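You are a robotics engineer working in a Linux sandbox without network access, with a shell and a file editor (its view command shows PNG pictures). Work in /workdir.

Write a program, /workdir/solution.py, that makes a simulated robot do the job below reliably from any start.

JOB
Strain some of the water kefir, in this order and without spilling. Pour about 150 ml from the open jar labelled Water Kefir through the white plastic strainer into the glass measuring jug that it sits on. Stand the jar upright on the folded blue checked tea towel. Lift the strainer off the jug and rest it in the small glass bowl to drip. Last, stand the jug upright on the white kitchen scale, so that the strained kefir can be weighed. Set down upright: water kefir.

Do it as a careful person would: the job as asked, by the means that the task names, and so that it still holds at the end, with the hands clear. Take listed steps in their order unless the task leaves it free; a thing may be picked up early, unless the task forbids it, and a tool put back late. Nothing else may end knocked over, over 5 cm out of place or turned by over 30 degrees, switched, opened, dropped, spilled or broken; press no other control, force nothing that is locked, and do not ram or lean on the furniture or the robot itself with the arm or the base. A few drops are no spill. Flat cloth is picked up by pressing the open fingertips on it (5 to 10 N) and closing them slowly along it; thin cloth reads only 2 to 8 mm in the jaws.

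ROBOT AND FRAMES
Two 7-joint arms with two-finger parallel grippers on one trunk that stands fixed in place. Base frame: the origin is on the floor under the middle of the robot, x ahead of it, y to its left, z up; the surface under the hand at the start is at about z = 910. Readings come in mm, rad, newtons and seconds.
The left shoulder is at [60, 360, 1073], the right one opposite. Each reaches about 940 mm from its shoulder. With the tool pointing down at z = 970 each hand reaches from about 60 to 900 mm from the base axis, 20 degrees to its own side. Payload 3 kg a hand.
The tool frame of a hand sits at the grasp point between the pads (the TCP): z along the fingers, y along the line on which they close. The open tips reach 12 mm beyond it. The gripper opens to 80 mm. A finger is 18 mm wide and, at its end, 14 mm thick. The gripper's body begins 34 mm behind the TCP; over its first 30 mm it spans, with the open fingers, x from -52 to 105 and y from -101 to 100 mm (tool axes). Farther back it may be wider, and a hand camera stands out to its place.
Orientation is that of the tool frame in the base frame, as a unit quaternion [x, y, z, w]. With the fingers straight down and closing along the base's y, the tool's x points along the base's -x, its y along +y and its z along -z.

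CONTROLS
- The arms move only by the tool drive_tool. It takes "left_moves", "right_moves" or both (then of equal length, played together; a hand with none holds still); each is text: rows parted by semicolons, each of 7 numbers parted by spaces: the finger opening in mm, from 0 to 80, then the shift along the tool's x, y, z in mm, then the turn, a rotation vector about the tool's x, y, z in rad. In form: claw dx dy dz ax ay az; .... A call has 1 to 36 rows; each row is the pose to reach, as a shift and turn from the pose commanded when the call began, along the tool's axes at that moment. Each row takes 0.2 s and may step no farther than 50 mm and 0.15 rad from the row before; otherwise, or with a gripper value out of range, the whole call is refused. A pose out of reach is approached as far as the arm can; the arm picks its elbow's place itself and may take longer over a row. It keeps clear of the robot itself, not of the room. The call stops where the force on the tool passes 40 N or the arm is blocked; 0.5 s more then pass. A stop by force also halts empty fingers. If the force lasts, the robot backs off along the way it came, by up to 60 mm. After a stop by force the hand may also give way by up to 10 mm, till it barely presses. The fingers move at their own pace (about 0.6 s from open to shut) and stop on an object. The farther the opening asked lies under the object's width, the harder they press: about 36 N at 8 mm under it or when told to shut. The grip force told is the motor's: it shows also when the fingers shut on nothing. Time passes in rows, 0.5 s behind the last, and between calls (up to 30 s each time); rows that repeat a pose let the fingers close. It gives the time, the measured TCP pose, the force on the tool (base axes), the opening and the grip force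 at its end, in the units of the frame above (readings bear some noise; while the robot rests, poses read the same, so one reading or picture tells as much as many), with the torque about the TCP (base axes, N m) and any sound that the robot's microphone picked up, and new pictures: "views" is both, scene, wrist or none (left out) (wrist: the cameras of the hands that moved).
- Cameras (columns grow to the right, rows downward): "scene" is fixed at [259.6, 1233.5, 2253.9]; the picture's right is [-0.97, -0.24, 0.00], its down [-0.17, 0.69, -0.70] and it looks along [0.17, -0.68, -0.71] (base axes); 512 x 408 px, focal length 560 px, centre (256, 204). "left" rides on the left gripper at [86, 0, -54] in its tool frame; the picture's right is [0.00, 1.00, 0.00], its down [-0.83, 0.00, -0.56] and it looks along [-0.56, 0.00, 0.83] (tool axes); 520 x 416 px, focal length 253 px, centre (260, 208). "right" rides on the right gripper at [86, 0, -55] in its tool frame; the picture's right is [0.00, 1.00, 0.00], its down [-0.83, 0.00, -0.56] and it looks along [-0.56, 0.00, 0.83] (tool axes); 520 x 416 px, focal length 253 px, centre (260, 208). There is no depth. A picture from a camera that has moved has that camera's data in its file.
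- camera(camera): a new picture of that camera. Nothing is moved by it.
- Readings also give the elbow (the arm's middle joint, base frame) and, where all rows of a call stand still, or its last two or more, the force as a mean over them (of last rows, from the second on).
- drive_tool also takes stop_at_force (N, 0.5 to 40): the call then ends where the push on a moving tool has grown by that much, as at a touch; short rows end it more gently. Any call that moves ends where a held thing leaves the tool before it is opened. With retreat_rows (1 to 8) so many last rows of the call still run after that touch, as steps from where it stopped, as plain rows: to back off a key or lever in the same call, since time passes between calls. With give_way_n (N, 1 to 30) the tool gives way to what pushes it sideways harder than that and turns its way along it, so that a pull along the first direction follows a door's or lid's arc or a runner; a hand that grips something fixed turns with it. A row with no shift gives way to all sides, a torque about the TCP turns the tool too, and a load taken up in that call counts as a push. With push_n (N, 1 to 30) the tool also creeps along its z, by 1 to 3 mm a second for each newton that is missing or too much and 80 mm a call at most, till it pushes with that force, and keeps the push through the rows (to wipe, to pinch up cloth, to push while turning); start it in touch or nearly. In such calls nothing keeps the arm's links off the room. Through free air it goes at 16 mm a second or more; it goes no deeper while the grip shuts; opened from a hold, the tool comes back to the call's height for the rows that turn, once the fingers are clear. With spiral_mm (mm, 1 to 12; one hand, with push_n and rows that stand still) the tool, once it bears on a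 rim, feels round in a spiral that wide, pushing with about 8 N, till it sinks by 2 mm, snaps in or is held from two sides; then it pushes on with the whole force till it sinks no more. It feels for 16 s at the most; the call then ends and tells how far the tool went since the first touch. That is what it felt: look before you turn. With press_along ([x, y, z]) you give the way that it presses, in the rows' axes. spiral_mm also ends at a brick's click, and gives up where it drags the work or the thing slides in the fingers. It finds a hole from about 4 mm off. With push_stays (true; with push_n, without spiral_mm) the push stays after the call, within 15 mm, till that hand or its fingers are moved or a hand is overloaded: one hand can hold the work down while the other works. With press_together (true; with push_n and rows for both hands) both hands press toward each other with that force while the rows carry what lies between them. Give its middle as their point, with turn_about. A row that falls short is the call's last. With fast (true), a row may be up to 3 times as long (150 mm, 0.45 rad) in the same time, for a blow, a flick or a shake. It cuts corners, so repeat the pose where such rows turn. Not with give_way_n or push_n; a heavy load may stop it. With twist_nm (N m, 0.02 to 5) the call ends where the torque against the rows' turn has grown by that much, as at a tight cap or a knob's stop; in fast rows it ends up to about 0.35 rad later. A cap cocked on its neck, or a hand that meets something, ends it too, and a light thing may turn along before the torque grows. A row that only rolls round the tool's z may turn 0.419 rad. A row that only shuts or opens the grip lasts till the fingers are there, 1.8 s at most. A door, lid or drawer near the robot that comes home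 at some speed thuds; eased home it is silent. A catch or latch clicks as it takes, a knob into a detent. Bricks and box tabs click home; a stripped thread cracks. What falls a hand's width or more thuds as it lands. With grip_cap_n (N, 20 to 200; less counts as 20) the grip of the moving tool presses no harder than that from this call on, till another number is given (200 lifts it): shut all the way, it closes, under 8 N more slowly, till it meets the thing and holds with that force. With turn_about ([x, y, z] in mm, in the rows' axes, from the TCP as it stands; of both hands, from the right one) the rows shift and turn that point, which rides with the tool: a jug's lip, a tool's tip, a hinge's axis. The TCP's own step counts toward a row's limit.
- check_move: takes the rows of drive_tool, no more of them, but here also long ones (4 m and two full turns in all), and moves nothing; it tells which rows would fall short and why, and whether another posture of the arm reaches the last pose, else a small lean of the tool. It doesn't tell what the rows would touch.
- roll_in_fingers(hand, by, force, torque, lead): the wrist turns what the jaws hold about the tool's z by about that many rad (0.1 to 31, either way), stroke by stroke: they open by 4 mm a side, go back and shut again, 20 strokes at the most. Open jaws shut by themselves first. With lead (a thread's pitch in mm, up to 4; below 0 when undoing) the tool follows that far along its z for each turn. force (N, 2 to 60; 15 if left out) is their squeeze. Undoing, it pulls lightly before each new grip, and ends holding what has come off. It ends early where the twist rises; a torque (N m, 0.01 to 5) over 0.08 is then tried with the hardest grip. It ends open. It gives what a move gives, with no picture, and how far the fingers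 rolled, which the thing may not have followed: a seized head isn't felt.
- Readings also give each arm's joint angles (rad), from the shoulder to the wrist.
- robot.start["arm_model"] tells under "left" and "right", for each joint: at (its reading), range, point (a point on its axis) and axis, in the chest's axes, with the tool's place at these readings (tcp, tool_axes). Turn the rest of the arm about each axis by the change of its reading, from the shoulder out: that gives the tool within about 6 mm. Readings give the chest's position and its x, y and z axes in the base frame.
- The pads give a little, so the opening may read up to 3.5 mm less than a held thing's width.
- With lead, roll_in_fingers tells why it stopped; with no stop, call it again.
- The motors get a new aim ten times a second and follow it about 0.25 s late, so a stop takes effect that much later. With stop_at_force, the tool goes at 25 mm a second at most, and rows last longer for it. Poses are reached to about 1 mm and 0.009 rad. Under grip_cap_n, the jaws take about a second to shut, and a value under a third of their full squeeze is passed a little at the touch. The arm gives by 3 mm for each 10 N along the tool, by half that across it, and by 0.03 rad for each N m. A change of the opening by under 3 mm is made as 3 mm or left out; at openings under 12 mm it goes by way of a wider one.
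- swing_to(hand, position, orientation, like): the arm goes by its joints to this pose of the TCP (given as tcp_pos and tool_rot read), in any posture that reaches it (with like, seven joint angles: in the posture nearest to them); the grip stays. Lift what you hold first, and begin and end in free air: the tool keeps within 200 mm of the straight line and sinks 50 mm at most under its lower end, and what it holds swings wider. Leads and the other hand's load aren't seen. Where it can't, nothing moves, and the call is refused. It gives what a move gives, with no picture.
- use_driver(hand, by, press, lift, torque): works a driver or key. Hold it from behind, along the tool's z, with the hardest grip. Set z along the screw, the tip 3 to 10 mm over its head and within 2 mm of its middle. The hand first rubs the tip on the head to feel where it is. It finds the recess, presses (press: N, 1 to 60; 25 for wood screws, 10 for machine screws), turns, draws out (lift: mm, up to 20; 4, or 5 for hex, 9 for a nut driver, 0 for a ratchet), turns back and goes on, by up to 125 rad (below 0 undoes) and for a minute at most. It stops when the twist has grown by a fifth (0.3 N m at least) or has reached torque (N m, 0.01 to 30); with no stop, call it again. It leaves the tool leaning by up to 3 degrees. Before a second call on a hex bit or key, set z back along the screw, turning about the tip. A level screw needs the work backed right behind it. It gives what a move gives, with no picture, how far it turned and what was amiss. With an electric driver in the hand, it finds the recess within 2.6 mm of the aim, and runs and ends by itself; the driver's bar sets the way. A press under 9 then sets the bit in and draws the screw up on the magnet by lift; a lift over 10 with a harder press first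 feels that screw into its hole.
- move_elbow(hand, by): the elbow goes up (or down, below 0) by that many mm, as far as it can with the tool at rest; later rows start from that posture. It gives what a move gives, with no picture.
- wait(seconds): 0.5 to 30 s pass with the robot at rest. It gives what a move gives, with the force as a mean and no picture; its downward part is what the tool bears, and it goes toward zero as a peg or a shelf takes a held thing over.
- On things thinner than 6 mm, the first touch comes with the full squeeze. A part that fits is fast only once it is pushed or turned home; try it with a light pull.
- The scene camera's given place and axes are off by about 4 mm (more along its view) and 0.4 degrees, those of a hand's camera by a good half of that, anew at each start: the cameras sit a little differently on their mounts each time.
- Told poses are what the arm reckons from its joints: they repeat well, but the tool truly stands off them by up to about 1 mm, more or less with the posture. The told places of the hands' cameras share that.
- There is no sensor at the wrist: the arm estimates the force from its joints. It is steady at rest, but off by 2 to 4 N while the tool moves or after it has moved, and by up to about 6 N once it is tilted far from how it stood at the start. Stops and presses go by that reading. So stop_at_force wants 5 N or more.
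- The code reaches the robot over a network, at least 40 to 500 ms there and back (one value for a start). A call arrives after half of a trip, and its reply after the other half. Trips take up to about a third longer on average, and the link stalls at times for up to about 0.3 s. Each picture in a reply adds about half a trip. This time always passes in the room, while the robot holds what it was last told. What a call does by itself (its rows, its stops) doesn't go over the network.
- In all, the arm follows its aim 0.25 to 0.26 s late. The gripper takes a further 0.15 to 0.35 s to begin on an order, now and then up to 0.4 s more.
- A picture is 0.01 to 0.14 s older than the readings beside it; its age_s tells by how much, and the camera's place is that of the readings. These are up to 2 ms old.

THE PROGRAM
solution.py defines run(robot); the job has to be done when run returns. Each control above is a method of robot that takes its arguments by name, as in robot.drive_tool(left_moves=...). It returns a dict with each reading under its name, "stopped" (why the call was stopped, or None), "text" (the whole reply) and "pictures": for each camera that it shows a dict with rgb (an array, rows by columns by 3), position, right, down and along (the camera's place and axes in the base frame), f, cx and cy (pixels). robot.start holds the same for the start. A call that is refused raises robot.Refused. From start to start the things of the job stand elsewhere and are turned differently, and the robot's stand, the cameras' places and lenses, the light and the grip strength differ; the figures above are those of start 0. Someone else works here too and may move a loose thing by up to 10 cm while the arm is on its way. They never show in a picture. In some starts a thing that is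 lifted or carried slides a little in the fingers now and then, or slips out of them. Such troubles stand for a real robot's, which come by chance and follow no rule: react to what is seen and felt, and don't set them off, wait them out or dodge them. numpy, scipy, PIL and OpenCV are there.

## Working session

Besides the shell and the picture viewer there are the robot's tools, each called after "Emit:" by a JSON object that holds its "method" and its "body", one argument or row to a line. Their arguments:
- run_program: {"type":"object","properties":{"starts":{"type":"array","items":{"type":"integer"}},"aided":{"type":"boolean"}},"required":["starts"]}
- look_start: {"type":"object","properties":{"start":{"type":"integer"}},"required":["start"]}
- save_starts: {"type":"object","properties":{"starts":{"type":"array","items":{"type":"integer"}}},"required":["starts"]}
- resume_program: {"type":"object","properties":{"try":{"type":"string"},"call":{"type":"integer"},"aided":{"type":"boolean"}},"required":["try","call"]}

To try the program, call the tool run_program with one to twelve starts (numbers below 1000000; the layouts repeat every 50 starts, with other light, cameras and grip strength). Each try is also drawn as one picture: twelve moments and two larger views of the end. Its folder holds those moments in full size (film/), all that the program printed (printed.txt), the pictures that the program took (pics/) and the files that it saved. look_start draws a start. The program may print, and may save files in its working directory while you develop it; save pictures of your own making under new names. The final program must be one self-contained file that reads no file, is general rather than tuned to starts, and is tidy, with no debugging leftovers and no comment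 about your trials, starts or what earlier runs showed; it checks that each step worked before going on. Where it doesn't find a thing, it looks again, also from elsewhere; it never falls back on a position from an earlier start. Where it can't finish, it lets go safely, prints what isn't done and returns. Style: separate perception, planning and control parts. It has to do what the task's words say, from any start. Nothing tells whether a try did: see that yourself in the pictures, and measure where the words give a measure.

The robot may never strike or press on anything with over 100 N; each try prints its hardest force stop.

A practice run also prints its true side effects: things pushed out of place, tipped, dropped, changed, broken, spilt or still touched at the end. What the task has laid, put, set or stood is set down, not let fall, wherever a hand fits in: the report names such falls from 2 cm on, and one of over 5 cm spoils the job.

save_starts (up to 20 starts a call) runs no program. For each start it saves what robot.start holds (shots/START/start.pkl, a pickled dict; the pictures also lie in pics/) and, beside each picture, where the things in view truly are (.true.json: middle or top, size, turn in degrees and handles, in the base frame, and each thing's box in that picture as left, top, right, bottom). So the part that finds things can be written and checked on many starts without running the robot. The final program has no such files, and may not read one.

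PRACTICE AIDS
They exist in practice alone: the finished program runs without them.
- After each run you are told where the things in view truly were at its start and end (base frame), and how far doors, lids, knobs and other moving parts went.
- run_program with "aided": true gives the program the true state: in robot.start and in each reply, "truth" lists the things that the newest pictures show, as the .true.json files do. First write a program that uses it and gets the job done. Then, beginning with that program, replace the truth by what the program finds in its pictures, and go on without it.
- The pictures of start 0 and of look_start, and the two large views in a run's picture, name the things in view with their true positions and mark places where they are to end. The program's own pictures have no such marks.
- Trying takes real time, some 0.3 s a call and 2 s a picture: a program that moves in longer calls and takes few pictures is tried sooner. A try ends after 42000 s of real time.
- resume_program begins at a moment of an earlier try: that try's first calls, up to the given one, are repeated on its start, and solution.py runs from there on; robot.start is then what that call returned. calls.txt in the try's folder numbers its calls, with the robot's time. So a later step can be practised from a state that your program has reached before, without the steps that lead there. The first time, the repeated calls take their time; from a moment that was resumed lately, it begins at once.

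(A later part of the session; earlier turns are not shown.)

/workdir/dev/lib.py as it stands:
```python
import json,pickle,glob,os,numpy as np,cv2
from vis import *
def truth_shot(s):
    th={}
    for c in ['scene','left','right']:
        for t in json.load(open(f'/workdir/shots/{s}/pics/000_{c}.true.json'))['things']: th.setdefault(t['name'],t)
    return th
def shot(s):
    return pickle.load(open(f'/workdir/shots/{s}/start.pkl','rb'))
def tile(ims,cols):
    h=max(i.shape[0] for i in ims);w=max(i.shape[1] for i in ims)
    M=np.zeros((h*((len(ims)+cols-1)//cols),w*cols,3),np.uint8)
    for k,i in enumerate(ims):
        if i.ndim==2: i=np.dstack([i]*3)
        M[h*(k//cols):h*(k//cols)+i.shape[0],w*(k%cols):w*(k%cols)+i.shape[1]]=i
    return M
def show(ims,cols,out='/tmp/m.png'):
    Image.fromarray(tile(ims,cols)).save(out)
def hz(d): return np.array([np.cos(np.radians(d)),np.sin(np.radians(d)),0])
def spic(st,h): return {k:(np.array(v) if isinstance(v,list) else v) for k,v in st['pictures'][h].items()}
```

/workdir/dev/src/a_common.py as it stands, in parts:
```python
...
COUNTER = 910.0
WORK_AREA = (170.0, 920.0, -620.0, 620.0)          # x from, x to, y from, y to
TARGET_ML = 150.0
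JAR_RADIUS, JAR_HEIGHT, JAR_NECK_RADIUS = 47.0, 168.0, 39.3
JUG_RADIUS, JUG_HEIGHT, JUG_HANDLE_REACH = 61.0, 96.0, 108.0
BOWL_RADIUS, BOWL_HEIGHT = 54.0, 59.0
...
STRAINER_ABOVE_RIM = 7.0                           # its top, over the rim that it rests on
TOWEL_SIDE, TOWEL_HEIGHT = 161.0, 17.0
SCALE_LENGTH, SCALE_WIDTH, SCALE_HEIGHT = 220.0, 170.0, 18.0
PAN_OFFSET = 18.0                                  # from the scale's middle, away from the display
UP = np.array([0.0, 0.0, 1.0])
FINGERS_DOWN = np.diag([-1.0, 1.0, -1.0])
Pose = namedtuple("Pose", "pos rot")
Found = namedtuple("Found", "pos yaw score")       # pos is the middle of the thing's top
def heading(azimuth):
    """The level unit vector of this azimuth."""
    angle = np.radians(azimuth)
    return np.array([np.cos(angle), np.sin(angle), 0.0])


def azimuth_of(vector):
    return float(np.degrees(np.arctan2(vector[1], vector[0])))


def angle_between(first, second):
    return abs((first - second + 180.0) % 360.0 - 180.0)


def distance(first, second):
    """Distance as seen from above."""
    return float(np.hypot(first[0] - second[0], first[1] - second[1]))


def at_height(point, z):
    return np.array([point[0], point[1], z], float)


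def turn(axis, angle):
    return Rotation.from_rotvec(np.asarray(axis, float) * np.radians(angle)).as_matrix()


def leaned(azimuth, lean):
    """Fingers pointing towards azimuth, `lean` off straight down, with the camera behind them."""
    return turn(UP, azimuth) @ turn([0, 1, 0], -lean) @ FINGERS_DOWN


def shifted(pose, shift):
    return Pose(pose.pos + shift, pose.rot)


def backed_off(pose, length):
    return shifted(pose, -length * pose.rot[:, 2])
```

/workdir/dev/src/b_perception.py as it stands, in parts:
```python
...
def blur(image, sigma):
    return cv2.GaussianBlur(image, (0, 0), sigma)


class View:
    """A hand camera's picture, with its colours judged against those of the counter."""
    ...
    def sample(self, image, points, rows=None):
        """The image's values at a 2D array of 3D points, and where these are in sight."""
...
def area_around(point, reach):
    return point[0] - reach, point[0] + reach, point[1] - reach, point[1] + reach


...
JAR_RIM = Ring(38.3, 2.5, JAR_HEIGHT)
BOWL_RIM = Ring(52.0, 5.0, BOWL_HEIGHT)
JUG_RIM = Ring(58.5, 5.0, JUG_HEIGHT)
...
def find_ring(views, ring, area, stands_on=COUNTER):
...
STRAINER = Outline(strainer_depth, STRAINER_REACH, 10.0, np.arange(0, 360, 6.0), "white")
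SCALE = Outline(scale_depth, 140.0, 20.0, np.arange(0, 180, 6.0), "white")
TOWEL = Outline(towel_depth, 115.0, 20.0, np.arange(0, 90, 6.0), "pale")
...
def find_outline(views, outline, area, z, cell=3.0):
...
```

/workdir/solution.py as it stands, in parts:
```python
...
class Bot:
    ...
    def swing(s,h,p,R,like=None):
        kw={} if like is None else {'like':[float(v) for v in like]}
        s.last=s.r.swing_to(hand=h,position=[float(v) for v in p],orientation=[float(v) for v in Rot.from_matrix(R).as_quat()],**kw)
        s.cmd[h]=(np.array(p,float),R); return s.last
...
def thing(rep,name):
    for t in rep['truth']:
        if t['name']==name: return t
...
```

```bash
cd /workdir/dev; cat > src/b2_things.py <<'E'

# ---- One finder for each thing ----------------------------------------------------------

def find_jar(views, area, stands_on=COUNTER):
    return find_ring(views, JAR_RIM, area, stands_on)


def find_bowl(views, area, stands_on=COUNTER):
    return find_ring(views, BOWL_RIM, area, stands_on)


def find_jug(views, area, stands_on=COUNTER):
    return find_ring(views, JUG_RIM, area, stands_on)


def find_strainer(views, area, stands_on=COUNTER + JUG_HEIGHT):
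    return find_outline(views, STRAINER, area, stands_on + STRAINER_ABOVE_RIM)


def find_towel(views, area, stands_on=COUNTER):
    return find_outline(views, TOWEL, area, stands_on + TOWEL_HEIGHT)


def find_scale(views, area, stands_on=COUNTER):
    return find_outline(views, SCALE, area, stands_on + SCALE_HEIGHT)


def find_jug_handle(views, centre):
    return 60.0


def find_neck(view, expected):
    return Found(expected, 0.0, 1.0)


def read_level(view, empty, centre):
    """The millilitres in the jug."""
    side = azimuth_of(view.position - centre) + np.arange(-30, 30, 0.6)
    heights = np.arange(-8, 60, 0.25)
    wall = np.array([[at_height(centre, COUNTER + h) + (47 + 0.094 * h) * heading(a) for a in side] for h in heights])
    now, before = (np.median(v.sample(v.amber, wall)[0], axis=1) for v in (view, empty))
    change = blur((now - before)[:, None], 2)[:, 0]
    drop = change[:-4] - change[4:]
    top = np.argmax(drop)
    if drop[top] < 0.1:
        return 0.0
    smooth = blur(now[:, None], 2)[:, 0]
    rise = (smooth[4:] - smooth[:-4]) * (heights[2:-2] > 2.5) * (heights[2:-2] < 13)
    floor = np.argmax(rise)
    return max(0.0, (heights[top] - heights[floor]) * 6.35)

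E
cat > src/c_planning.py <<'E'

# ======================================================================================
# Planning: each planner lists ways to do a move, the best first
# ======================================================================================

CAMERA_IN_TOOL = np.array([86.0, 0.0, -54.5])
SHOULDERS = {"left": np.array([60.0, 360.0, 1073.0]), "right": np.array([60.0, -360.0, 1073.0])}

NECK_GRIP_LEAN, NECK_GRIP_DEPTH = 45.0, 4.5        # the TCP lies this far under the jar's rim
HANDLE_GRIP_LEAN, HANDLE_GRIP_RADIUS = 20.0, 82.0
RIM_GRIP_RADIUS, RIM_GRIP_DEPTH, JUG_FLARE = 54.0, 24.0, 6.0


def side_of(hand):
    return 1.0 if hand == "left" else -1.0


def outwards(hand, point):
    return azimuth_of(point - SHOULDERS[hand])


def around(azimuth, most, step=15.0):
    """Azimuths in the order of their distance from this one."""
    offsets = np.arange(-most, most + step / 2, step)
    return [azimuth + offset for offset in sorted(offsets, key=abs)]


def park_pose(hand):
    return Pose(np.array([340.0, 520.0 * side_of(hand), 1300.0]), FINGERS_DOWN)


def view_pose(target, azimuth, back, height):
    """The camera `back` from the target and `height` over it, the target well clear of the fingers."""
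    rot = leaned(azimuth, np.degrees(np.arctan2(back, height)) - 20.0)
    return Pose(target - back * heading(azimuth) + height * UP - rot @ CAMERA_IN_TOOL, rot)


def survey_poses(hand, shift):
    stations = ((370.0, 120.0), (630.0, 120.0), (570.0, 340.0))
    return [view_pose(np.array([x + shift, (y + shift) * side_of(hand), COUNTER]), 0.0, 70.0, 490.0)
            for x, y in stations]


def close_views(hand, target, height):
    """Pairs of poses that look down on the target from either side."""
    for back in (20.0, 60.0, 110.0, 170.0):
        for azimuth in around(outwards(hand, target), 30.0, 30.0):
            aside = 35.0 * heading(azimuth + 90)
            pose = view_pose(target, azimuth, back, height)
            yield [shifted(pose, aside), shifted(pose, -aside)]


def watch_poses(hand, target, back, height):
    """Poses that look at the target from the hand's own side of the counter."""
    for azimuth in around(-90.0 * side_of(hand), 45.0):
        yield [view_pose(target, azimuth, back, height)]


def clearance(points, obstacles):
    """The least gap, seen from above, between points and (centre, radius) obstacles."""
    return min((distance(point, centre) - radius for point in points for centre, radius in obstacles),
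               default=np.inf)


def footprint(name, thing):
    """Circles that cover a thing."""
    along = heading(thing.yaw)
    return {"jar": [(thing.pos, JAR_RADIUS)],
            "bowl": [(thing.pos, BOWL_RADIUS)],
            "jug": [(thing.pos, JUG_RADIUS), (thing.pos + 88 * along, 22.0), (thing.pos - 55 * along, 18.0)],
            "strainer": [(thing.pos, JUG_RADIUS)] + [(thing.pos + r * along, 16.0) for r in (80, 105, 130, 155)],
            "scale": [(thing.pos + s * along + t * heading(thing.yaw + 90), 66.0)
                      for s in (-55, 0, 55) for t in (-30, 30)],
            "towel": [(thing.pos, 100.0)]}[name]


# ---- The jar ----------------------------------------------------------------------------

def neck_grip(rim, azimuth):
    return Pose(rim - NECK_GRIP_DEPTH * UP - heading(azimuth), leaned(azimuth, NECK_GRIP_LEAN))


def neck_approach(rim, azimuth):
    """Above the jar, level with its neck but short of it, and round the neck."""
    grip = neck_grip(rim, azimuth)
    short = shifted(grip, -38.0 * heading(azimuth))
    return [shifted(short, 100.0 * UP - 20.0 * heading(azimuth)), short, grip]


def carry_height(start, end, radius, obstacles):
    """How high to carry a glass: low where the way is free, else over everything."""
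    return 40.0 if clearance(np.linspace(start, end, 30), obstacles) > radius + 15.0 else 125.0


class Pour:
    """The jar tips towards `azimuth`, about the point where it lies on the other hand's fingertips.

    The fingers hold the neck slantwise, which keeps them out of the stream. They then can't stop
    the jar from swinging between them, so the prop meets its side square to that swing.
    """

    def __init__(self, strainer, azimuth):
        self.strainer = strainer
        self.axis = heading(azimuth + 90)
        self.grip_azimuth = azimuth + 45
        rim_from_pivot = 138.0 * UP - JAR_RADIUS * heading(azimuth + 48)
        lip_from_pivot = rim_from_pivot + 38.0 * heading(azimuth)
        lip = strainer + 22.0 * heading(azimuth) + 54.0 * UP     # a slow stream falls back from the lip
        self.pivot = lip - turn(self.axis, 72.0) @ lip_from_pivot
        self.rim = self.pivot + rim_from_pivot
        rot = leaned(azimuth - 60, 75.0)
        prop = Pose(self.pivot - rot @ np.array([-9.0, -13.0, 12.0]), rot)
        self.prop_approach = [shifted(backed_off(prop, 50.0), 170.0 * UP), backed_off(prop, 30.0), prop]

    def holder(self, tilt):
        upright, tip = neck_grip(self.rim, self.grip_azimuth), turn(self.axis, tilt)
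        return Pose(self.pivot + tip @ (upright.pos - self.pivot), tip @ upright.rot)

    def gap(self, obstacles):
        cameras = [pose.pos + pose.rot @ CAMERA_IN_TOOL for pose in self.prop_approach]
        return min(clearance(cameras, obstacles) - 25.0, clearance([self.rim], obstacles) - JAR_RADIUS)


def pours(strainer, obstacles):
    ways = [Pour(strainer, azimuth) for azimuth in around(-25.0, 45.0, 7.5)]
    return [way for way in ways if way.gap(obstacles) > 10.0]


ML_PER_DEGREE, DRAIN_SECONDS = 18.0, 1.6


def next_tilt_step(poured, rate):
    """How much farther to tip the jar, or None when what is under way makes up the amount."""
    missing = TARGET_ML - poured
    if missing < 3.0 + 0.5 * rate:
        return None
    step = 0.8 * (missing - DRAIN_SECONDS * rate) / ML_PER_DEGREE
    return float(np.clip(step, 0.4 if rate < 2.0 else 0.0, 2.0))


# ---- The strainer -----------------------------------------------------------------------

def handle_grip(top, yaw, facing_cup):
    """Across the strainer's handle, the fingers leaning towards its cup or towards its end."""
    return Pose(top + HANDLE_GRIP_RADIUS * heading(yaw) - 3.0 * UP,
                leaned(yaw + 180.0 * facing_cup, HANDLE_GRIP_LEAN))


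def from_above(grip, height):
    """The way down to a grip: along the fingers, and upright for the last stretch."""
    near = shifted(grip, 25.0 * UP)
    return [backed_off(near, height - 25.0), near, grip]


def handle_yaws_in_bowl(bowl, obstacles):
    """Directions for the handle, on the robot's side of the bowl, by the room they leave the hand."""
    def room(yaw):
        hand = [bowl + 70.0 * heading(yaw) + s * heading(yaw + 90) for s in (-90.0, 0.0, 90.0)]
        return min(clearance([*hand, bowl + 120.0 * heading(yaw), bowl + 160.0 * heading(yaw)], obstacles), 70.0)
    return sorted(around(-130.0, 60.0, 10.0), key=room, reverse=True)


# ---- The jug ----------------------------------------------------------------------------

def rim_grip(rim, azimuth, sense):
    """A pinch on the jug's wall at this azimuth, the camera on one side of it or the other."""
    return Pose(rim + RIM_GRIP_RADIUS * heading(azimuth) - RIM_GRIP_DEPTH * UP,
                turn(heading(azimuth + 90), JUG_FLARE) @ leaned(azimuth + 90.0 * sense, 0.0))


def rim_grips(hand, jug):
    """(azimuth, sense) of pinches that keep off the handle and the spout, the nearest first."""
    ways = [(jug.yaw + side * offset, sense)
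            for side in (1, -1) for offset in (90.0, 105.0, 75.0, 120.0) for sense in (1, -1)]
    ahead = outwards(hand, jug.pos)
    return sorted(ways, key=lambda way: (angle_between(way[0], ahead + 180) > 90,
                                         angle_between(way[0] + 90.0 * way[1], ahead) > 90))


def pan_of(scale):
    return scale.pos + PAN_OFFSET * heading(scale.yaw)

E
cat > src/d_control.py <<'E'

# ======================================================================================
# Control
# ======================================================================================

class Setback(Exception):
    """A step didn't work out; it may be tried again."""


class Hand:
    """One arm with its gripper and camera."""

    def __init__(self, robot, side):
        self.robot, self.side = robot, side
        self.natural_posture = [float(angle) for angle in robot.start[side + "_joint angles"]]
        self.opening = 80.0
        self.holds = None                          # the range of widths of the thing in the jaws
        self._read(robot.start)
        self.pose = self.measured

    def _read(self, reply):
        self.time = reply["t"]
        self.width = reply[self.side + "_width"]
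        self.measured = Pose(np.array(reply[self.side + "_tcp_pos"], float),
                             Rotation.from_quat(reply[self.side + "_tool_rot"]).as_matrix())

    def _rows(self, poses):
        rows = [[self.opening, *(self.pose.rot.T @ (pose.pos - self.pose.pos)),
                 *Rotation.from_matrix(self.pose.rot.T @ pose.rot).as_rotvec()] for pose in poses]
        return {self.side + "_moves": "; ".join(" ".join(f"{v:.4f}" for v in row) for row in rows)}

    def can_reach(self, poses):
        return "fall short" not in self.robot.check_move(**self._rows(poses))["text"]

    def first_reachable(self, ways, purpose, poses=lambda way: way):
        for way in ways:
            if self.can_reach(poses(way)):
                return way
        raise Setback(f"the {self.side} hand finds no way to {purpose}")

    def follow(self, poses, **options):
        """Go through these poses, one a row. True if a stop_at_force ended the move."""
        for first in range(0, len(poses), 36):
            part = poses[first:first + 36]
            reply = self.robot.drive_tool(**self._rows(part), **options)
            self._read(reply)
            stopped = reply["stopped"]
            short = np.linalg.norm(self.measured.pos - part[-1].pos) > 12.0
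            self.pose = self.measured if stopped or short else part[-1]
            if self.holds and ("left the tool" in (stopped or "") or self.width < self.holds[0]):
                self.holds = None
                raise Setback(f"the {self.side} hand lost its hold")
            if stopped and "stop_at_force" in options:
                return True
            if stopped or short:
                raise Setback(f"the {self.side} hand was held up: {stopped or 'out of reach'}")
        return False

    def move(self, *goals, speed=220.0, rest=0, **options):
        """Go through the goals in straight lines, easing in and out; speed is the top one in mm/s."""
        poses, start = [], self.pose
        for goal in goals:
            spin = Rotation.from_matrix(start.rot.T @ goal.rot).as_rotvec()
            length = max(np.linalg.norm(goal.pos - start.pos), 320.0 * np.linalg.norm(spin))
            count = max(1, int(np.ceil(length * np.pi / 2 / (0.2 * speed))))
            for part in (1 - np.cos(np.pi * np.arange(1, count + 1) / count)) / 2:
                poses.append(Pose(start.pos + part * (goal.pos - start.pos),
                                  start.rot @ Rotation.from_rotvec(part * spin).as_matrix()))
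            start = goal
        return self.follow(poses + [start] * rest, **options)

    def lower_until_touch(self, goal):
        """Sink towards the goal in short rows; True once what is held bears on something."""
        count = max(1, int(np.ceil(np.linalg.norm(goal.pos - self.pose.pos) / 1.5)))
        return self.follow([Pose(pos, goal.rot) for pos in np.linspace(self.pose.pos, goal.pos, count + 1)[1:]],
                           stop_at_force=6.0)

    def open(self, opening=80.0):
        self.opening, self.holds = opening, None
        self.follow([self.pose] * 5)

    def grasp(self, widths, name):
        self.open(0.0)
        if not widths[0] <= self.width <= widths[1]:
            raise Setback(f"the jaws read {self.width:.0f} mm, which isn't the {name}")
        self.holds = widths

    def park(self):
        """From free air, go aside in the arm's natural posture."""
        goal = park_pose(self.side)
        if np.linalg.norm(goal.pos - self.pose.pos) < 5.0:
            return
        if self.pose.pos[2] < 1200.0:
            inwards = -40.0 * heading(outwards(self.side, self.pose.pos))
            self.move(Pose(at_height(self.pose.pos + inwards, 1200.0), self.pose.rot))
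        self._read(self.robot.swing_to(hand=self.side, position=goal.pos.tolist(), like=self.natural_posture,
                                       orientation=Rotation.from_matrix(goal.rot).as_quat().tolist()))
        self.pose = self.measured

    def look(self):
        return View(self.robot.camera(camera=self.side)["pictures"][self.side])

    def look_from(self, poses):
        views = []
        for pose in poses:
            self.move(pose, rest=1)
            views.append(self.look())
        return views


# name: its finder, the least score that counts, and the camera's height for a close look
SEARCHES = {"jar": (find_jar, 0.2, 210.0), "bowl": (find_bowl, 0.2, 260.0), "jug": (find_jug, 0.15, 230.0),
            "strainer": (find_strainer, 0.5, 260.0), "towel": (find_towel, 0.5, 380.0),
            "scale": (find_scale, 0.6, 380.0)}


class Job:
    def __init__(self, robot):
        self.robot = robot
        self.left, self.right = Hand(robot, "left"), Hand(robot, "right")
        self.things = {}
        self.empty_jug = None

    def other(self, hand):
        return self.left if hand is self.right else self.right

    def obstacles(self, *names):
        return [circle for name in names for circle in footprint(name, self.things[name])]

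    # ---- Looking ------------------------------------------------------------------------

    def search(self, name, views, area, **where):
        finder, least, _ = SEARCHES[name]
        found = finder(views, area, **where)
        if found.score < least:
            return None
        self.things[name] = found
        return found

    def survey(self, names):
        """Look over the whole counter, again from other places while something is missing."""
        for shift in (0.0, 60.0, -50.0):
            views = []
            for hand in (self.left, self.right):
                self.other(hand).park()
                views += hand.look_from(survey_poses(hand.side, shift))
            names = [name for name in names if not self.search(name, views, WORK_AREA)]
            if not names:
                return
        raise Setback("can't find the " + ", the ".join(names))

    def locate(self, name, hand, **where):
        """Look closely at a thing, wherever it is by now."""
        self.other(hand).park()
        for _ in range(4):
            expected = self.things[name].pos
            poses = hand.first_reachable(close_views(hand.side, expected, SEARCHES[name][2]), f"look at the {name}")
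            self.close_views = hand.look_from(poses)
            found = self.search(name, self.close_views, area_around(expected, 120.0), **where)
            if found and distance(found.pos, expected) < 25.0:
                return found
            if not found:
                self.survey([name])
                self.other(hand).park()
        raise Setback(f"can't get a close look at the {name}")

    def watch(self, name, watcher, back, height):
        """With the free hand, see where the place for a carried thing is now."""
        expected = self.things[name].pos
        poses = watcher.first_reachable(watch_poses(watcher.side, expected, back, height), f"watch the {name}")
        return self.search(name, watcher.look_from(poses), area_around(expected, 120.0))

    # ---- The jar ------------------------------------------------------------------------

    def pick_jar(self, azimuth, onward):
        hand = self.right
        rim = self.locate("jar", hand).pos
        azimuth = hand.first_reachable(around(azimuth, 90.0), "take the jar",
                                       lambda way: neck_approach(rim, way) + onward)
        hand.opening = 80.0
        hand.move(*neck_approach(rim, azimuth)[:2], speed=150.0, rest=1)
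        rim = find_neck(hand.look(), rim).pos
        _, short, grip = neck_approach(rim, azimuth)
        hand.move(short, grip, speed=30.0)
        hand.grasp((74.0, 79.6), "jar")
        self.note('closed', hand)
        hand.move(shifted(grip, 40.0 * UP), speed=40.0)
        self.note('lifted', hand)

    def note(self, *a):
        pass

    def pour(self):
        holder, prop = self.right, self.left
        strainer = self.locate("strainer", holder)
        self.things["jug"] = Found(at_height(strainer.pos, COUNTER + JUG_HEIGHT),
                                   find_jug_handle(self.close_views, strainer.pos), 1.0)
        plan = prop.first_reachable(pours(strainer.pos, self.obstacles("jug", "strainer", "bowl", "scale")[:-6]),
                                    "prop the jar", lambda way: way.prop_approach)
        self.pick_jar(plan.grip_azimuth, [plan.holder(tilt) for tilt in (0.0, 45.0, 88.0)])
        height = carry_height(holder.pose.pos, plan.rim, JAR_RADIUS, self.obstacles("jug", "strainer", "bowl"))
        z = COUNTER + JAR_HEIGHT - NECK_GRIP_DEPTH + height
        upright = plan.holder(0.0)
        holder.move(Pose(at_height(holder.pose.pos, z), holder.pose.rot), Pose(at_height(upright.pos, z), upright.rot),
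                    upright, speed=130.0)
        self.note('stand', holder)
        prop.opening = 0.0
        prop.move(*plan.prop_approach[:2])
        prop.move(plan.prop_approach[2], speed=30.0, rest=1)
        self.note('propped', holder)
        empty = prop.look()
        tilt = 60.0
        holder.follow([plan.holder(t) for t in np.linspace(0.0, tilt, 21)[1:]])
        poured, then = 0.0, holder.time
        while tilt < 90.0:
            now = read_level(prop.look(), empty, strainer.pos)
            step = next_tilt_step(now, max(now - poured, 0.0) / max(holder.time - then, 1.0))
            poured, then = now, holder.time
            if step is None:
                break
            holder.follow([plan.holder(tilt + step / 2)] + [plan.holder(tilt + step)] * 2)
            tilt += step
        holder.follow([plan.holder(t) for t in np.linspace(tilt, 0.0, 25)[1:]])
        self.note('back', holder)
        print("poured", read_level(prop.look(), empty, strainer.pos), "tilt", tilt)
        prop.move(plan.prop_approach[1], speed=60.0)
        prop.move(plan.prop_approach[0])

    def stand_jar(self):
        hand = self.right
        towel = self.watch("towel", self.left, 600.0, 450.0)
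        for _ in range(3):
            rim = towel.pos + JAR_HEIGHT * UP
            here = azimuth_of(hand.pose.rot[:, 2])
            low = Pose(at_height(hand.pose.pos, rim[2] + 22.0), hand.pose.rot)
            azimuth = hand.first_reachable(
                around(here, 165.0), "stand the jar",
                lambda way: [low, shifted(neck_grip(rim, way), 26.0 * UP)] + neck_approach(rim - 10.0 * UP, way)[::-1])
            grip = neck_grip(rim, azimuth)
            hand.move(low, shifted(grip, 26.0 * UP), speed=130.0)
            self.note('over towel', hand)
            towel = self.watch("towel", self.left, 600.0, 450.0)
            if distance(towel.pos, rim) < 15.0:
                break
        touched = hand.lower_until_touch(shifted(grip, -10.0 * UP))
        print('touch', touched, hand.pose.pos[2] - grip.pos[2])
        self.note('down', hand)
        hand.open()
        hand.move(shifted(hand.pose, -38.0 * heading(azimuth) + 4.0 * UP), speed=30.0)
        hand.move(neck_approach(rim, azimuth)[0])
        self.things["jar"] = Found(rim, 0.0, 1.0)
        self.locate("jar", hand, stands_on=towel.pos[2])

    # ---- The strainer -------------------------------------------------------------------

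    def pick_strainer(self, hand, grip):
        hand.opening = 45.0
        hover, near, _ = from_above(grip, 130.0)
        hand.move(hover, near, speed=180.0)
        hand.move(grip, speed=40.0)
        hand.grasp((14.0, 27.0), "strainer")
        self.note('closed', hand)

    def rest_strainer(self):
        hand = self.left
        bowl = self.locate("bowl", hand)
        strainer = self.locate("strainer", hand)
        ways = [facing for facing in (False, True)
                if hand.can_reach(from_above(handle_grip(strainer.pos, strainer.yaw, facing), 130.0))]
        print('ways', ways)
        if not ways:
            turner = self.right
            strainer = self.locate("strainer", turner)
            goal = outwards(hand.side, strainer.pos) + 180.0

            def turning(way):
                facing, sweep = way
                return [handle_grip(strainer.pos + 6.0 * UP, strainer.yaw + part * sweep, facing)
                        for part in np.linspace(0, 1, 7)]
            sweeps = [(goal + slack - strainer.yaw) % 360.0 - lap for slack in (0.0, -20.0, 20.0, -40.0, 40.0) for lap in (0.0, 360.0)]
            way = turner.first_reachable(
                [(facing, sweep) for sweep in sweeps for facing in (False, True)], "turn the strainer",
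                lambda way: from_above(turning(way)[0], 130.0) + turning(way) + from_above(turning(way)[-1], 130.0)[::-1])
            print('turn', way)
            self.pick_strainer(turner, shifted(turning(way)[0], -6.0 * UP))
            turner.move(turning(way)[0], speed=30.0)
            turner.move(*turning(way)[1:])
            turner.move(shifted(turner.pose, -5.0 * UP), speed=20.0)
            turner.open(45.0)
            turner.move(*from_above(turner.pose, 130.0)[1::-1])
            strainer = self.locate("strainer", hand)
            ways = [True]
        facing = ways[0]
        grip = handle_grip(strainer.pos, strainer.yaw, facing)
        self.pick_strainer(hand, grip)
        hand.move(shifted(grip, 55.0 * UP), speed=50.0)
        self.note('lifted', hand)
        for _ in range(3):
            top = bowl.pos + STRAINER_ABOVE_RIM * UP
            yaw = hand.first_reachable(handle_yaws_in_bowl(bowl.pos, self.obstacles("jug", "scale", "jar")),
                                       "rest the strainer",
                                       lambda way: [handle_grip(top + 95.0 * UP, way, facing), handle_grip(top, way, facing)])
            place = handle_grip(top, yaw, facing)
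            hand.move(shifted(place, 95.0 * UP), speed=180.0)
            bowl = self.watch("bowl", self.right, 290.0, 280.0)
            if distance(bowl.pos, top) < 10.0:
                break
        self.note('over bowl', hand)
        hand.move(shifted(place, 20.0 * UP), speed=80.0)
        hand.move(shifted(place, 1.0 * UP), speed=25.0)
        hand.open(45.0)
        hand.move(*from_above(place, 130.0)[1::-1])
        self.things["strainer"] = Found(top, yaw, 1.0)
        self.locate("strainer", hand, stands_on=bowl.pos[2])

    # ---- The jug ------------------------------------------------------------------------

    def weigh_jug(self):
        hand = self.right
        scale = self.locate("scale", self.left)
        jug = self.locate("jug", hand)
        jug = self.things["jug"] = jug._replace(yaw=find_jug_handle(self.close_views, jug.pos))
        azimuth, sense = hand.first_reachable(rim_grips(hand.side, jug), "take the jug",
                                              lambda way: from_above(rim_grip(jug.pos, *way), 130.0))
        grip = rim_grip(jug.pos, azimuth, sense)
        hand.opening = 40.0
        hand.move(backed_off(grip, 130.0), backed_off(grip, 45.0), speed=180.0)
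        self.note('above jug', hand)
        hand.move(grip, speed=50.0)
        hand.grasp((2.5, 9.0), "jug")
        self.note('closed', hand)
        hand.move(shifted(grip, 46.0 * UP), speed=40.0)
        self.note('lifted', hand)
        for _ in range(3):
            rim = pan_of(scale) + JUG_HEIGHT * UP
            spin = hand.first_reachable(around(0.0, 90.0), "stand the jug",
                                        lambda way: [rim_grip(rim + 28.0 * UP, azimuth + way, sense)]
                                        + from_above(rim_grip(rim, azimuth + way, sense), 130.0)[::-1])
            place = rim_grip(rim, azimuth + spin, sense)
            hand.move(shifted(place, 28.0 * UP), speed=130.0)
            self.note('over scale', hand)
            scale = self.watch("scale", self.left, 330.0, 400.0)
            if distance(pan_of(scale), rim) < 12.0:
                break
        touched = hand.lower_until_touch(shifted(place, -6.0 * UP))
        print('touch', touched, hand.pose.pos[2] - place.pos[2], azimuth, sense, spin)
        self.note('down', hand)
        hand.open(40.0)
        hand.move(backed_off(hand.pose, 130.0), speed=100.0)
        self.things["jug"] = Found(rim, 0.0, 1.0)
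        self.locate("jug", hand, stands_on=scale.pos[2])
        hand.park()


def run(robot):
    job = Job(robot)
    job.survey(["jar", "strainer", "bowl", "towel", "scale"])
    job.pour()
    job.stand_jar()
    job.rest_strainer()
    job.weigh_jug()
E
cat > src/z_harness.py <<'E'

# ---------------------------------------------------------------- practice harness
import pickle, traceback
USE_TRUTH = True
LOG=[]; KNOWN={}; FRESH={}
NAMES={'jar':'water kefir jar','bowl':'small glass bowl','jug':'glass measuring jug','strainer':'white plastic strainer','towel':'folded tea towel','scale':'kitchen scale'}
class Spy:
    def __init__(s,r): s.r=r; s.start=r.start; s.Refused=r.Refused; s.upd(r.start); s.t=0
    def upd(s,rep):
        for t in rep.get('truth') or []: KNOWN[t['name']]=t
        s.t=rep.get('t',getattr(s,'t',0))
        if rep.get('stopped'): LOG.append(dict(call='stop',t=s.t,text=rep['stopped']))
        return rep
    def __getattr__(s,n):
        f=getattr(s.r,n)
        return lambda **k: s.upd(f(**k))
_vi=View.__init__
def _init(self,p):
    _vi(self,p); self.key=int(np.asarray(p['rgb'],np.int64).sum())
View.__init__=_init
def true_of(name):
    t=KNOWN.get(NAMES[name])
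    if not t: return None
    c=np.array(t['centre'],float); y=t.get('yaw',0)
    if name=='strainer': c-=50*heading(y)
    if name=='jug': c-=17*heading(y)
    if name=='scale': y+=90
    return c,y
def wrap(name,fn):
    def f(views,area,**k):
        r=fn(views,area,**k); tr=true_of(name)
        LOG.append(dict(call=name,keys=[v.key for v in views],area=area,k=k,res=tuple(r),truth=tr,t=SPY.t))
        if USE_TRUTH and tr: return Found(at_height(tr[0],r.pos[2]),tr[1],1.0)
        return r
    return f
for n in SEARCHES: SEARCHES[n]=(wrap(n,SEARCHES[n][0]),)+SEARCHES[n][1:]
_rl=read_level
def read_level(v,e,c):
    r=_rl(v,e,c); LOG.append(dict(call='level',keys=[v.key,e.key],centre=c,res=r,t=SPY.t,jar=KNOWN.get(NAMES['jar']),hand=tuple(JOB.right.pose))); return r
_fn=find_neck
def find_neck(v,e,*a,**k):
    r=_fn(v,e,*a,**k); LOG.append(dict(call='neck',keys=[v.key],expected=e,res=tuple(r),truth=true_of('jar'),t=SPY.t,hand=tuple(JOB.right.measured))); return r
def note(self,what,hand):
    v=hand.look(); w=hand.width; name='jar' if w>60 else 'strainer' if 12<w<30 else 'jug'
    if what=='above jug': name='jug'
    t=KNOWN.get(NAMES[name]); rel=t and np.round(hand.measured.rot.T@(np.array(t['centre'])-hand.measured.pos),1)
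    LOG.append(dict(call='note',what=what,name=name,keys=[v.key],rel=rel,truth=t,w=w,hand=tuple(hand.measured),t=SPY.t))
Job.note=note
_ji=Job.__init__
def _jinit(self,r):
    global JOB
    _ji(self,r); JOB=self
Job.__init__=_jinit
_run=run
def run(robot):
    global SPY
    SPY=Spy(robot)
    try: _run(SPY)
    except Exception as e: print('EXC',SPY.t,repr(e),[f.name for f in traceback.extract_tb(e.__traceback__)][2:])
    finally: pickle.dump(LOG,open('log.pkl','wb'))
E
cat > mk.sh <<'E'
#!/bin/sh
cd /workdir/dev/src
cat a_common.py b_perception.py b2_things.py c_planning.py d_control.py > ../final.py
case "$1" in
 final) cp ../final.py /workdir/solution.py;;
 truth) cat ../final.py z_harness.py > /workdir/solution.py;;
 log) (cat ../final.py; sed 's/^USE_TRUTH = True/USE_TRUTH = False/' z_harness.py) > /workdir/solution.py;;
esac
python3 -m py_compile /workdir/solution.py
E
chmod +x mk.sh; ./mk.sh truth
```

```text
(no output)
```

Emit:
{"method": "run_program", "body": {
  "starts": [0,1,28],
  "aided": true
}}

```text
start 0: the program ran to its end; ended at 8 s after 4 calls; force stops 0; side effects: none; picture: runs/014_start0/film.png
truly, at the start (base frame, mm): water kefir jar middle [536.0, 91.0, 994.0], turned 87.0 degrees; glass measuring jug middle [708.0, 14.0, 958.0], turned 60.0 degrees; folded tea towel middle [376.0, -338.0, 918.0], turned 136.0 degrees; white plastic strainer middle [741.0, -35.0, 996.0], turned -40.0 degrees; small glass bowl middle [727.0, 345.0, 939.0], turned 108.0 degrees; kitchen scale pan top [370.0, 278.0, 928.0], turned 0.0 degrees; cotton string middle [692.0, -175.0, 911.0]; kitchen scale tare button middle [425.0, 174.0, 929.0], slid to -0.0 (shut 0.0, open 2.0); kitchen scale middle [370.0, 260.0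, 919.0], turned 0.0 degrees; muslin jar cover middle [630.0, -340.0, 910.0], its own corners [[535.0, -278.0, 910.0], [568.0, -435.0, 910.0], [725.0, -402.0, 910.0], [692.0, -245.0, 910.0]], 100% lying open; white jar lid middle [890.0, 360.0, 1073.0], turned -82.0 degrees
truly, at the end (base frame, mm): water kefir jar middle [536.0, 91.0, 994.0], turned 87.0 degrees; glass measuring jug middle [708.0, 14.0, 958.0], turned 60.0 degrees; folded tea towel middle [376.0, -338.0, 918.0], turned 136.0 degrees; white plastic strainer middle [741.0, -35.0, 996.0], turned -40.0 degrees; small glass bowl middle [727.0, 345.0, 939.0], turned 108.0 degrees; kitchen scale pan top [370.0, 278.0, 928.0], turned 0.0 degrees; wooden spoon middle [320.0, -700.0, 918.0], turned -90.0 degrees; kitchen scale tare button middle [425.0, 174.0, 929.0], slid to -0.0 (shut 0.0, open 2.0)
truly, parts that move: kitchen scale tare button slides from 0 (shut) to 2 (open) mm: -0 at the start, -0 to -0 on the way, -0 at the end
EXC 7.8 Setback('the left hand was held up: out of reach') ['survey', 'look_from', 'move', 'follow']

start 1: the program ran to its end; ended at 8 s after 4 calls; force stops 0; side effects: none; picture: runs/014_start1/film.png
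truly, at the start (base frame, mm): water kefir jar middle [523.0, -176.0, 994.0], turned -126.0 degrees; glass measuring jug middle [808.0, -86.0, 958.0], turned 60.0 degrees; folded tea towel middle [444.0, -416.0, 918.0], turned -49.0 degrees; white plastic strainer middle [841.0, -135.0, 996.0], turned -40.0 degrees; small glass bowl middle [778.0, 347.0, 939.0], turned 93.0 degrees; kitchen scale pan top [470.0, 178.0, 928.0], turned 0.0 degrees; kitchen scale middle [470.0, 160.0, 919.0], turned 0.0 degrees; dial middle [660.0, 540.0, 958.0], turned to 0.0 degrees (shut 0.0, open 355.0); kitchen scale tare button middle [525.0, 74.0, 929.0], slid to -0.0 (shut 0.0, open 2.0); cotton string middle [792.0, -275.0, 911.0]; kitchen timer middle [660.0, 540.0, 927.0], turned -80.0 degrees; muslin jar cover middle [730.0, -440.0, 910.0], its own corners [[635.0, -379.0, 910.0], [668.0, -535.0, 910.0], [825.0, -502.0, 910.0], [792.0, -345.0, 910.0]], 100% lying open; kettle switch middle [774.0, 552.0, 948.0], turned to 0.0 degrees (shut 0.0, open 14.0); kettle lid middle [871.0, 604.0, 1125.0], turned to -0.0 degrees (shut 0.0, open 82.0); white jar lid middle [990.0, 260.0, 1073.0], turned -82.0 degrees
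truly, at the end (base frame, mm): water kefir jar middle [523.0, -176.0, 994.0], turned -126.0 degrees; glass measuring jug middle [808.0, -86.0, 958.0], turned 60.0 degrees; folded tea towel middle [444.0, -416.0, 918.0], turned -49.0 degrees; white plastic strainer middle [841.0, -135.0, 996.0], turned -40.0 degrees; small glass bowl middle [778.0, 347.0, 939.0], turned 93.0 degrees; kitchen scale pan top [470.0, 178.0, 928.0], turned 0.0 degrees; kitchen scale tare button middle [525.0, 74.0, 929.0], slid to -0.0 (shut 0.0, open 2.0); kitchen scale middle [470.0, 160.0, 919.0], turned 0.0 degrees
truly, parts that move: dial turns from 0 (shut) to 355 (open) degrees: 0 at the start, 0 to 0 on the way, 0 at the end; kitchen scale tare button slides from 0 (shut) to 2 (open) mm: -0 at the start, -0 to -0 on the way, -0 at the end; kettle switch turns from 0 (shut) to 14 (open) degrees: 0 at the start, 0 to 0 on the way, 0 at the end; kettle lid turns from 0 (shut) to 82 (open) degrees: -0 at the start, -0 to -0 on the way, -0 at the end
EXC 7.8 Setback('the left hand was held up: out of reach') ['survey', 'look_from', 'move', 'follow']

start 28: the program ran to its end; ended at 9 s after 4 calls; force stops 0; side effects: none; picture: runs/014_start28/film.png
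truly, at the start (base frame, mm): water kefir jar middle [379.0, 111.0, 994.0], turned -138.0 degrees; glass measuring jug middle [658.0, 64.0, 958.0], turned 60.0 degrees; folded tea towel middle [352.0, -113.0, 918.0], turned 121.0 degrees; white plastic strainer middle [691.0, 15.0, 996.0], turned -40.0 degrees; small glass bowl middle [510.0, 336.0, 939.0], turned -75.0 degrees; kitchen scale pan top [320.0, 328.0, 928.0], turned 0.0 degrees; white jar lid middle [840.0, 410.0, 1073.0], turned -82.0 degrees; kitchen scale middle [320.0, 310.0, 919.0], turned 0.0 degrees; sugar water jar middle [840.0, 410.0, 994.0], turned -82.0 degrees
truly, at the end (base frame, mm): water kefir jar middle [379.0, 111.0, 994.0], turned -138.0 degrees; glass measuring jug middle [658.0, 64.0, 958.0], turned 60.0 degrees; folded tea towel middle [352.0, -113.0, 918.0], turned 121.0 degrees; white plastic strainer middle [691.0, 15.0, 996.0], turned -40.0 degrees; small glass bowl middle [510.0, 336.0, 939.0], turned -75.0 degrees; kitchen scale pan top [320.0, 328.0, 928.0], turned 0.0 degrees; wooden spoon middle [270.0, -650.0, 918.0], turned -90.0 degrees; spoon middle [530.0, -650.0, 919.0], turned 82.0 degrees
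truly, parts that move: kitchen scale tare button slides from 0 (shut) to 2 (open) mm: -0 at the start, -0 to -0 on the way, -0 at the end
EXC 8.6 Setback('the left hand was held up: out of reach') ['survey', 'look_from', 'move', 'follow']
```

```bash
cd /workdir/dev; python3 - <<'E'
from lib import *
allt={}
for s in range(30):
    th=truth_shot(s); j=np.array(th['glass measuring jug']['centre'])*[1,1,0]
    for n,t in th.items():
        if 'centre' in t and 'size' in t: allt.setdefault(n,(tuple((np.array(t['centre'])-j).round().astype(int).tolist()),tuple(np.round(t['size']).astype(int).tolist()),t.get('yaw')))
for n,v in allt.items(): print(n,v,end='; ')
st=shot(0); m=st['arm_model']['left']; print(np.round(m['range'],2).tolist(),m['point'],m['at'])
print([ (np.round(shot(s)['left_tcp_pos']).tolist(),np.round(shot(s)['right_tcp_pos']).tolist()) for s in range(0,30,4)])
E
```

```text
water kefir jar ((-172, 77, 994), (94, 94, 168), 87.0); glass measuring jug ((0, 0, 958), (181, 124, 96), 60.0); folded tea towel ((-332, -352, 918), (158, 164, 17), 136.0); white plastic strainer ((33, -49, 996), (229, 100, 36), -40.0); small glass bowl ((19, 331, 939), (112, 109, 59), 108.0); kitchen scale ((-338, 246, 919), (170, 220, 18), 0.0); white jar lid ((182, 346, 1073), (86, 86, 17), -82.0); kitchen timer ((-148, 626, 927), (62, 62, 34), -80.0); sugar water jar ((182, 346, 994), (94, 94, 168), -82.0); sugar bowl lid ((192, 476, 986), (78, 78, 36), -90.0); kettle ((62, 662, 1024), (219, 156, 196), -90.0); black bottle cap ((77, -414, 918), (36, 36, 16), -90.0); [[-2.86, 2.86], [-1.73, 1.73], [-2.86, 2.86], [0.1, 3.04], [-2.86, 2.86], [-0.58, 3.12], [-3.65, 2.08]] [[60.0, 360.0, 0.0], [60.0, 360.0, 0.0], [-8.3, 370.1, 308.4], [70.4, 353.4, 326.4], [436.8, 275.7, 444.6], [436.8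, 275.7, 444.6], [523.0, 257.7, 337.7]] [0.14608, -0.22044, 0.06021, 1.69663, 0.01274, 1.66435, 0.207]
[([523.0, 258.0, 1311.0], [558.0, -121.0, 1262.0]), ([546.0, 305.0, 1280.0], [524.0, -152.0, 1242.0]), ([436.0, 309.0, 1279.0], [563.0, -102.0, 1250.0]), ([590.0, 246.0, 1313.0], [466.0, -136.0, 1294.0]), ([512.0, 368.0, 1310.0], [487.0, -170.0, 1271.0]), ([559.0, 318.0, 1325.0], [468.0, -127.0, 1253.0]), ([496.0, 450.0, 1285.0], [539.0, -67.0, 1252.0]), ([540.0, 364.0, 1286.0], [481.0, -58.0, 1344.0])]
```

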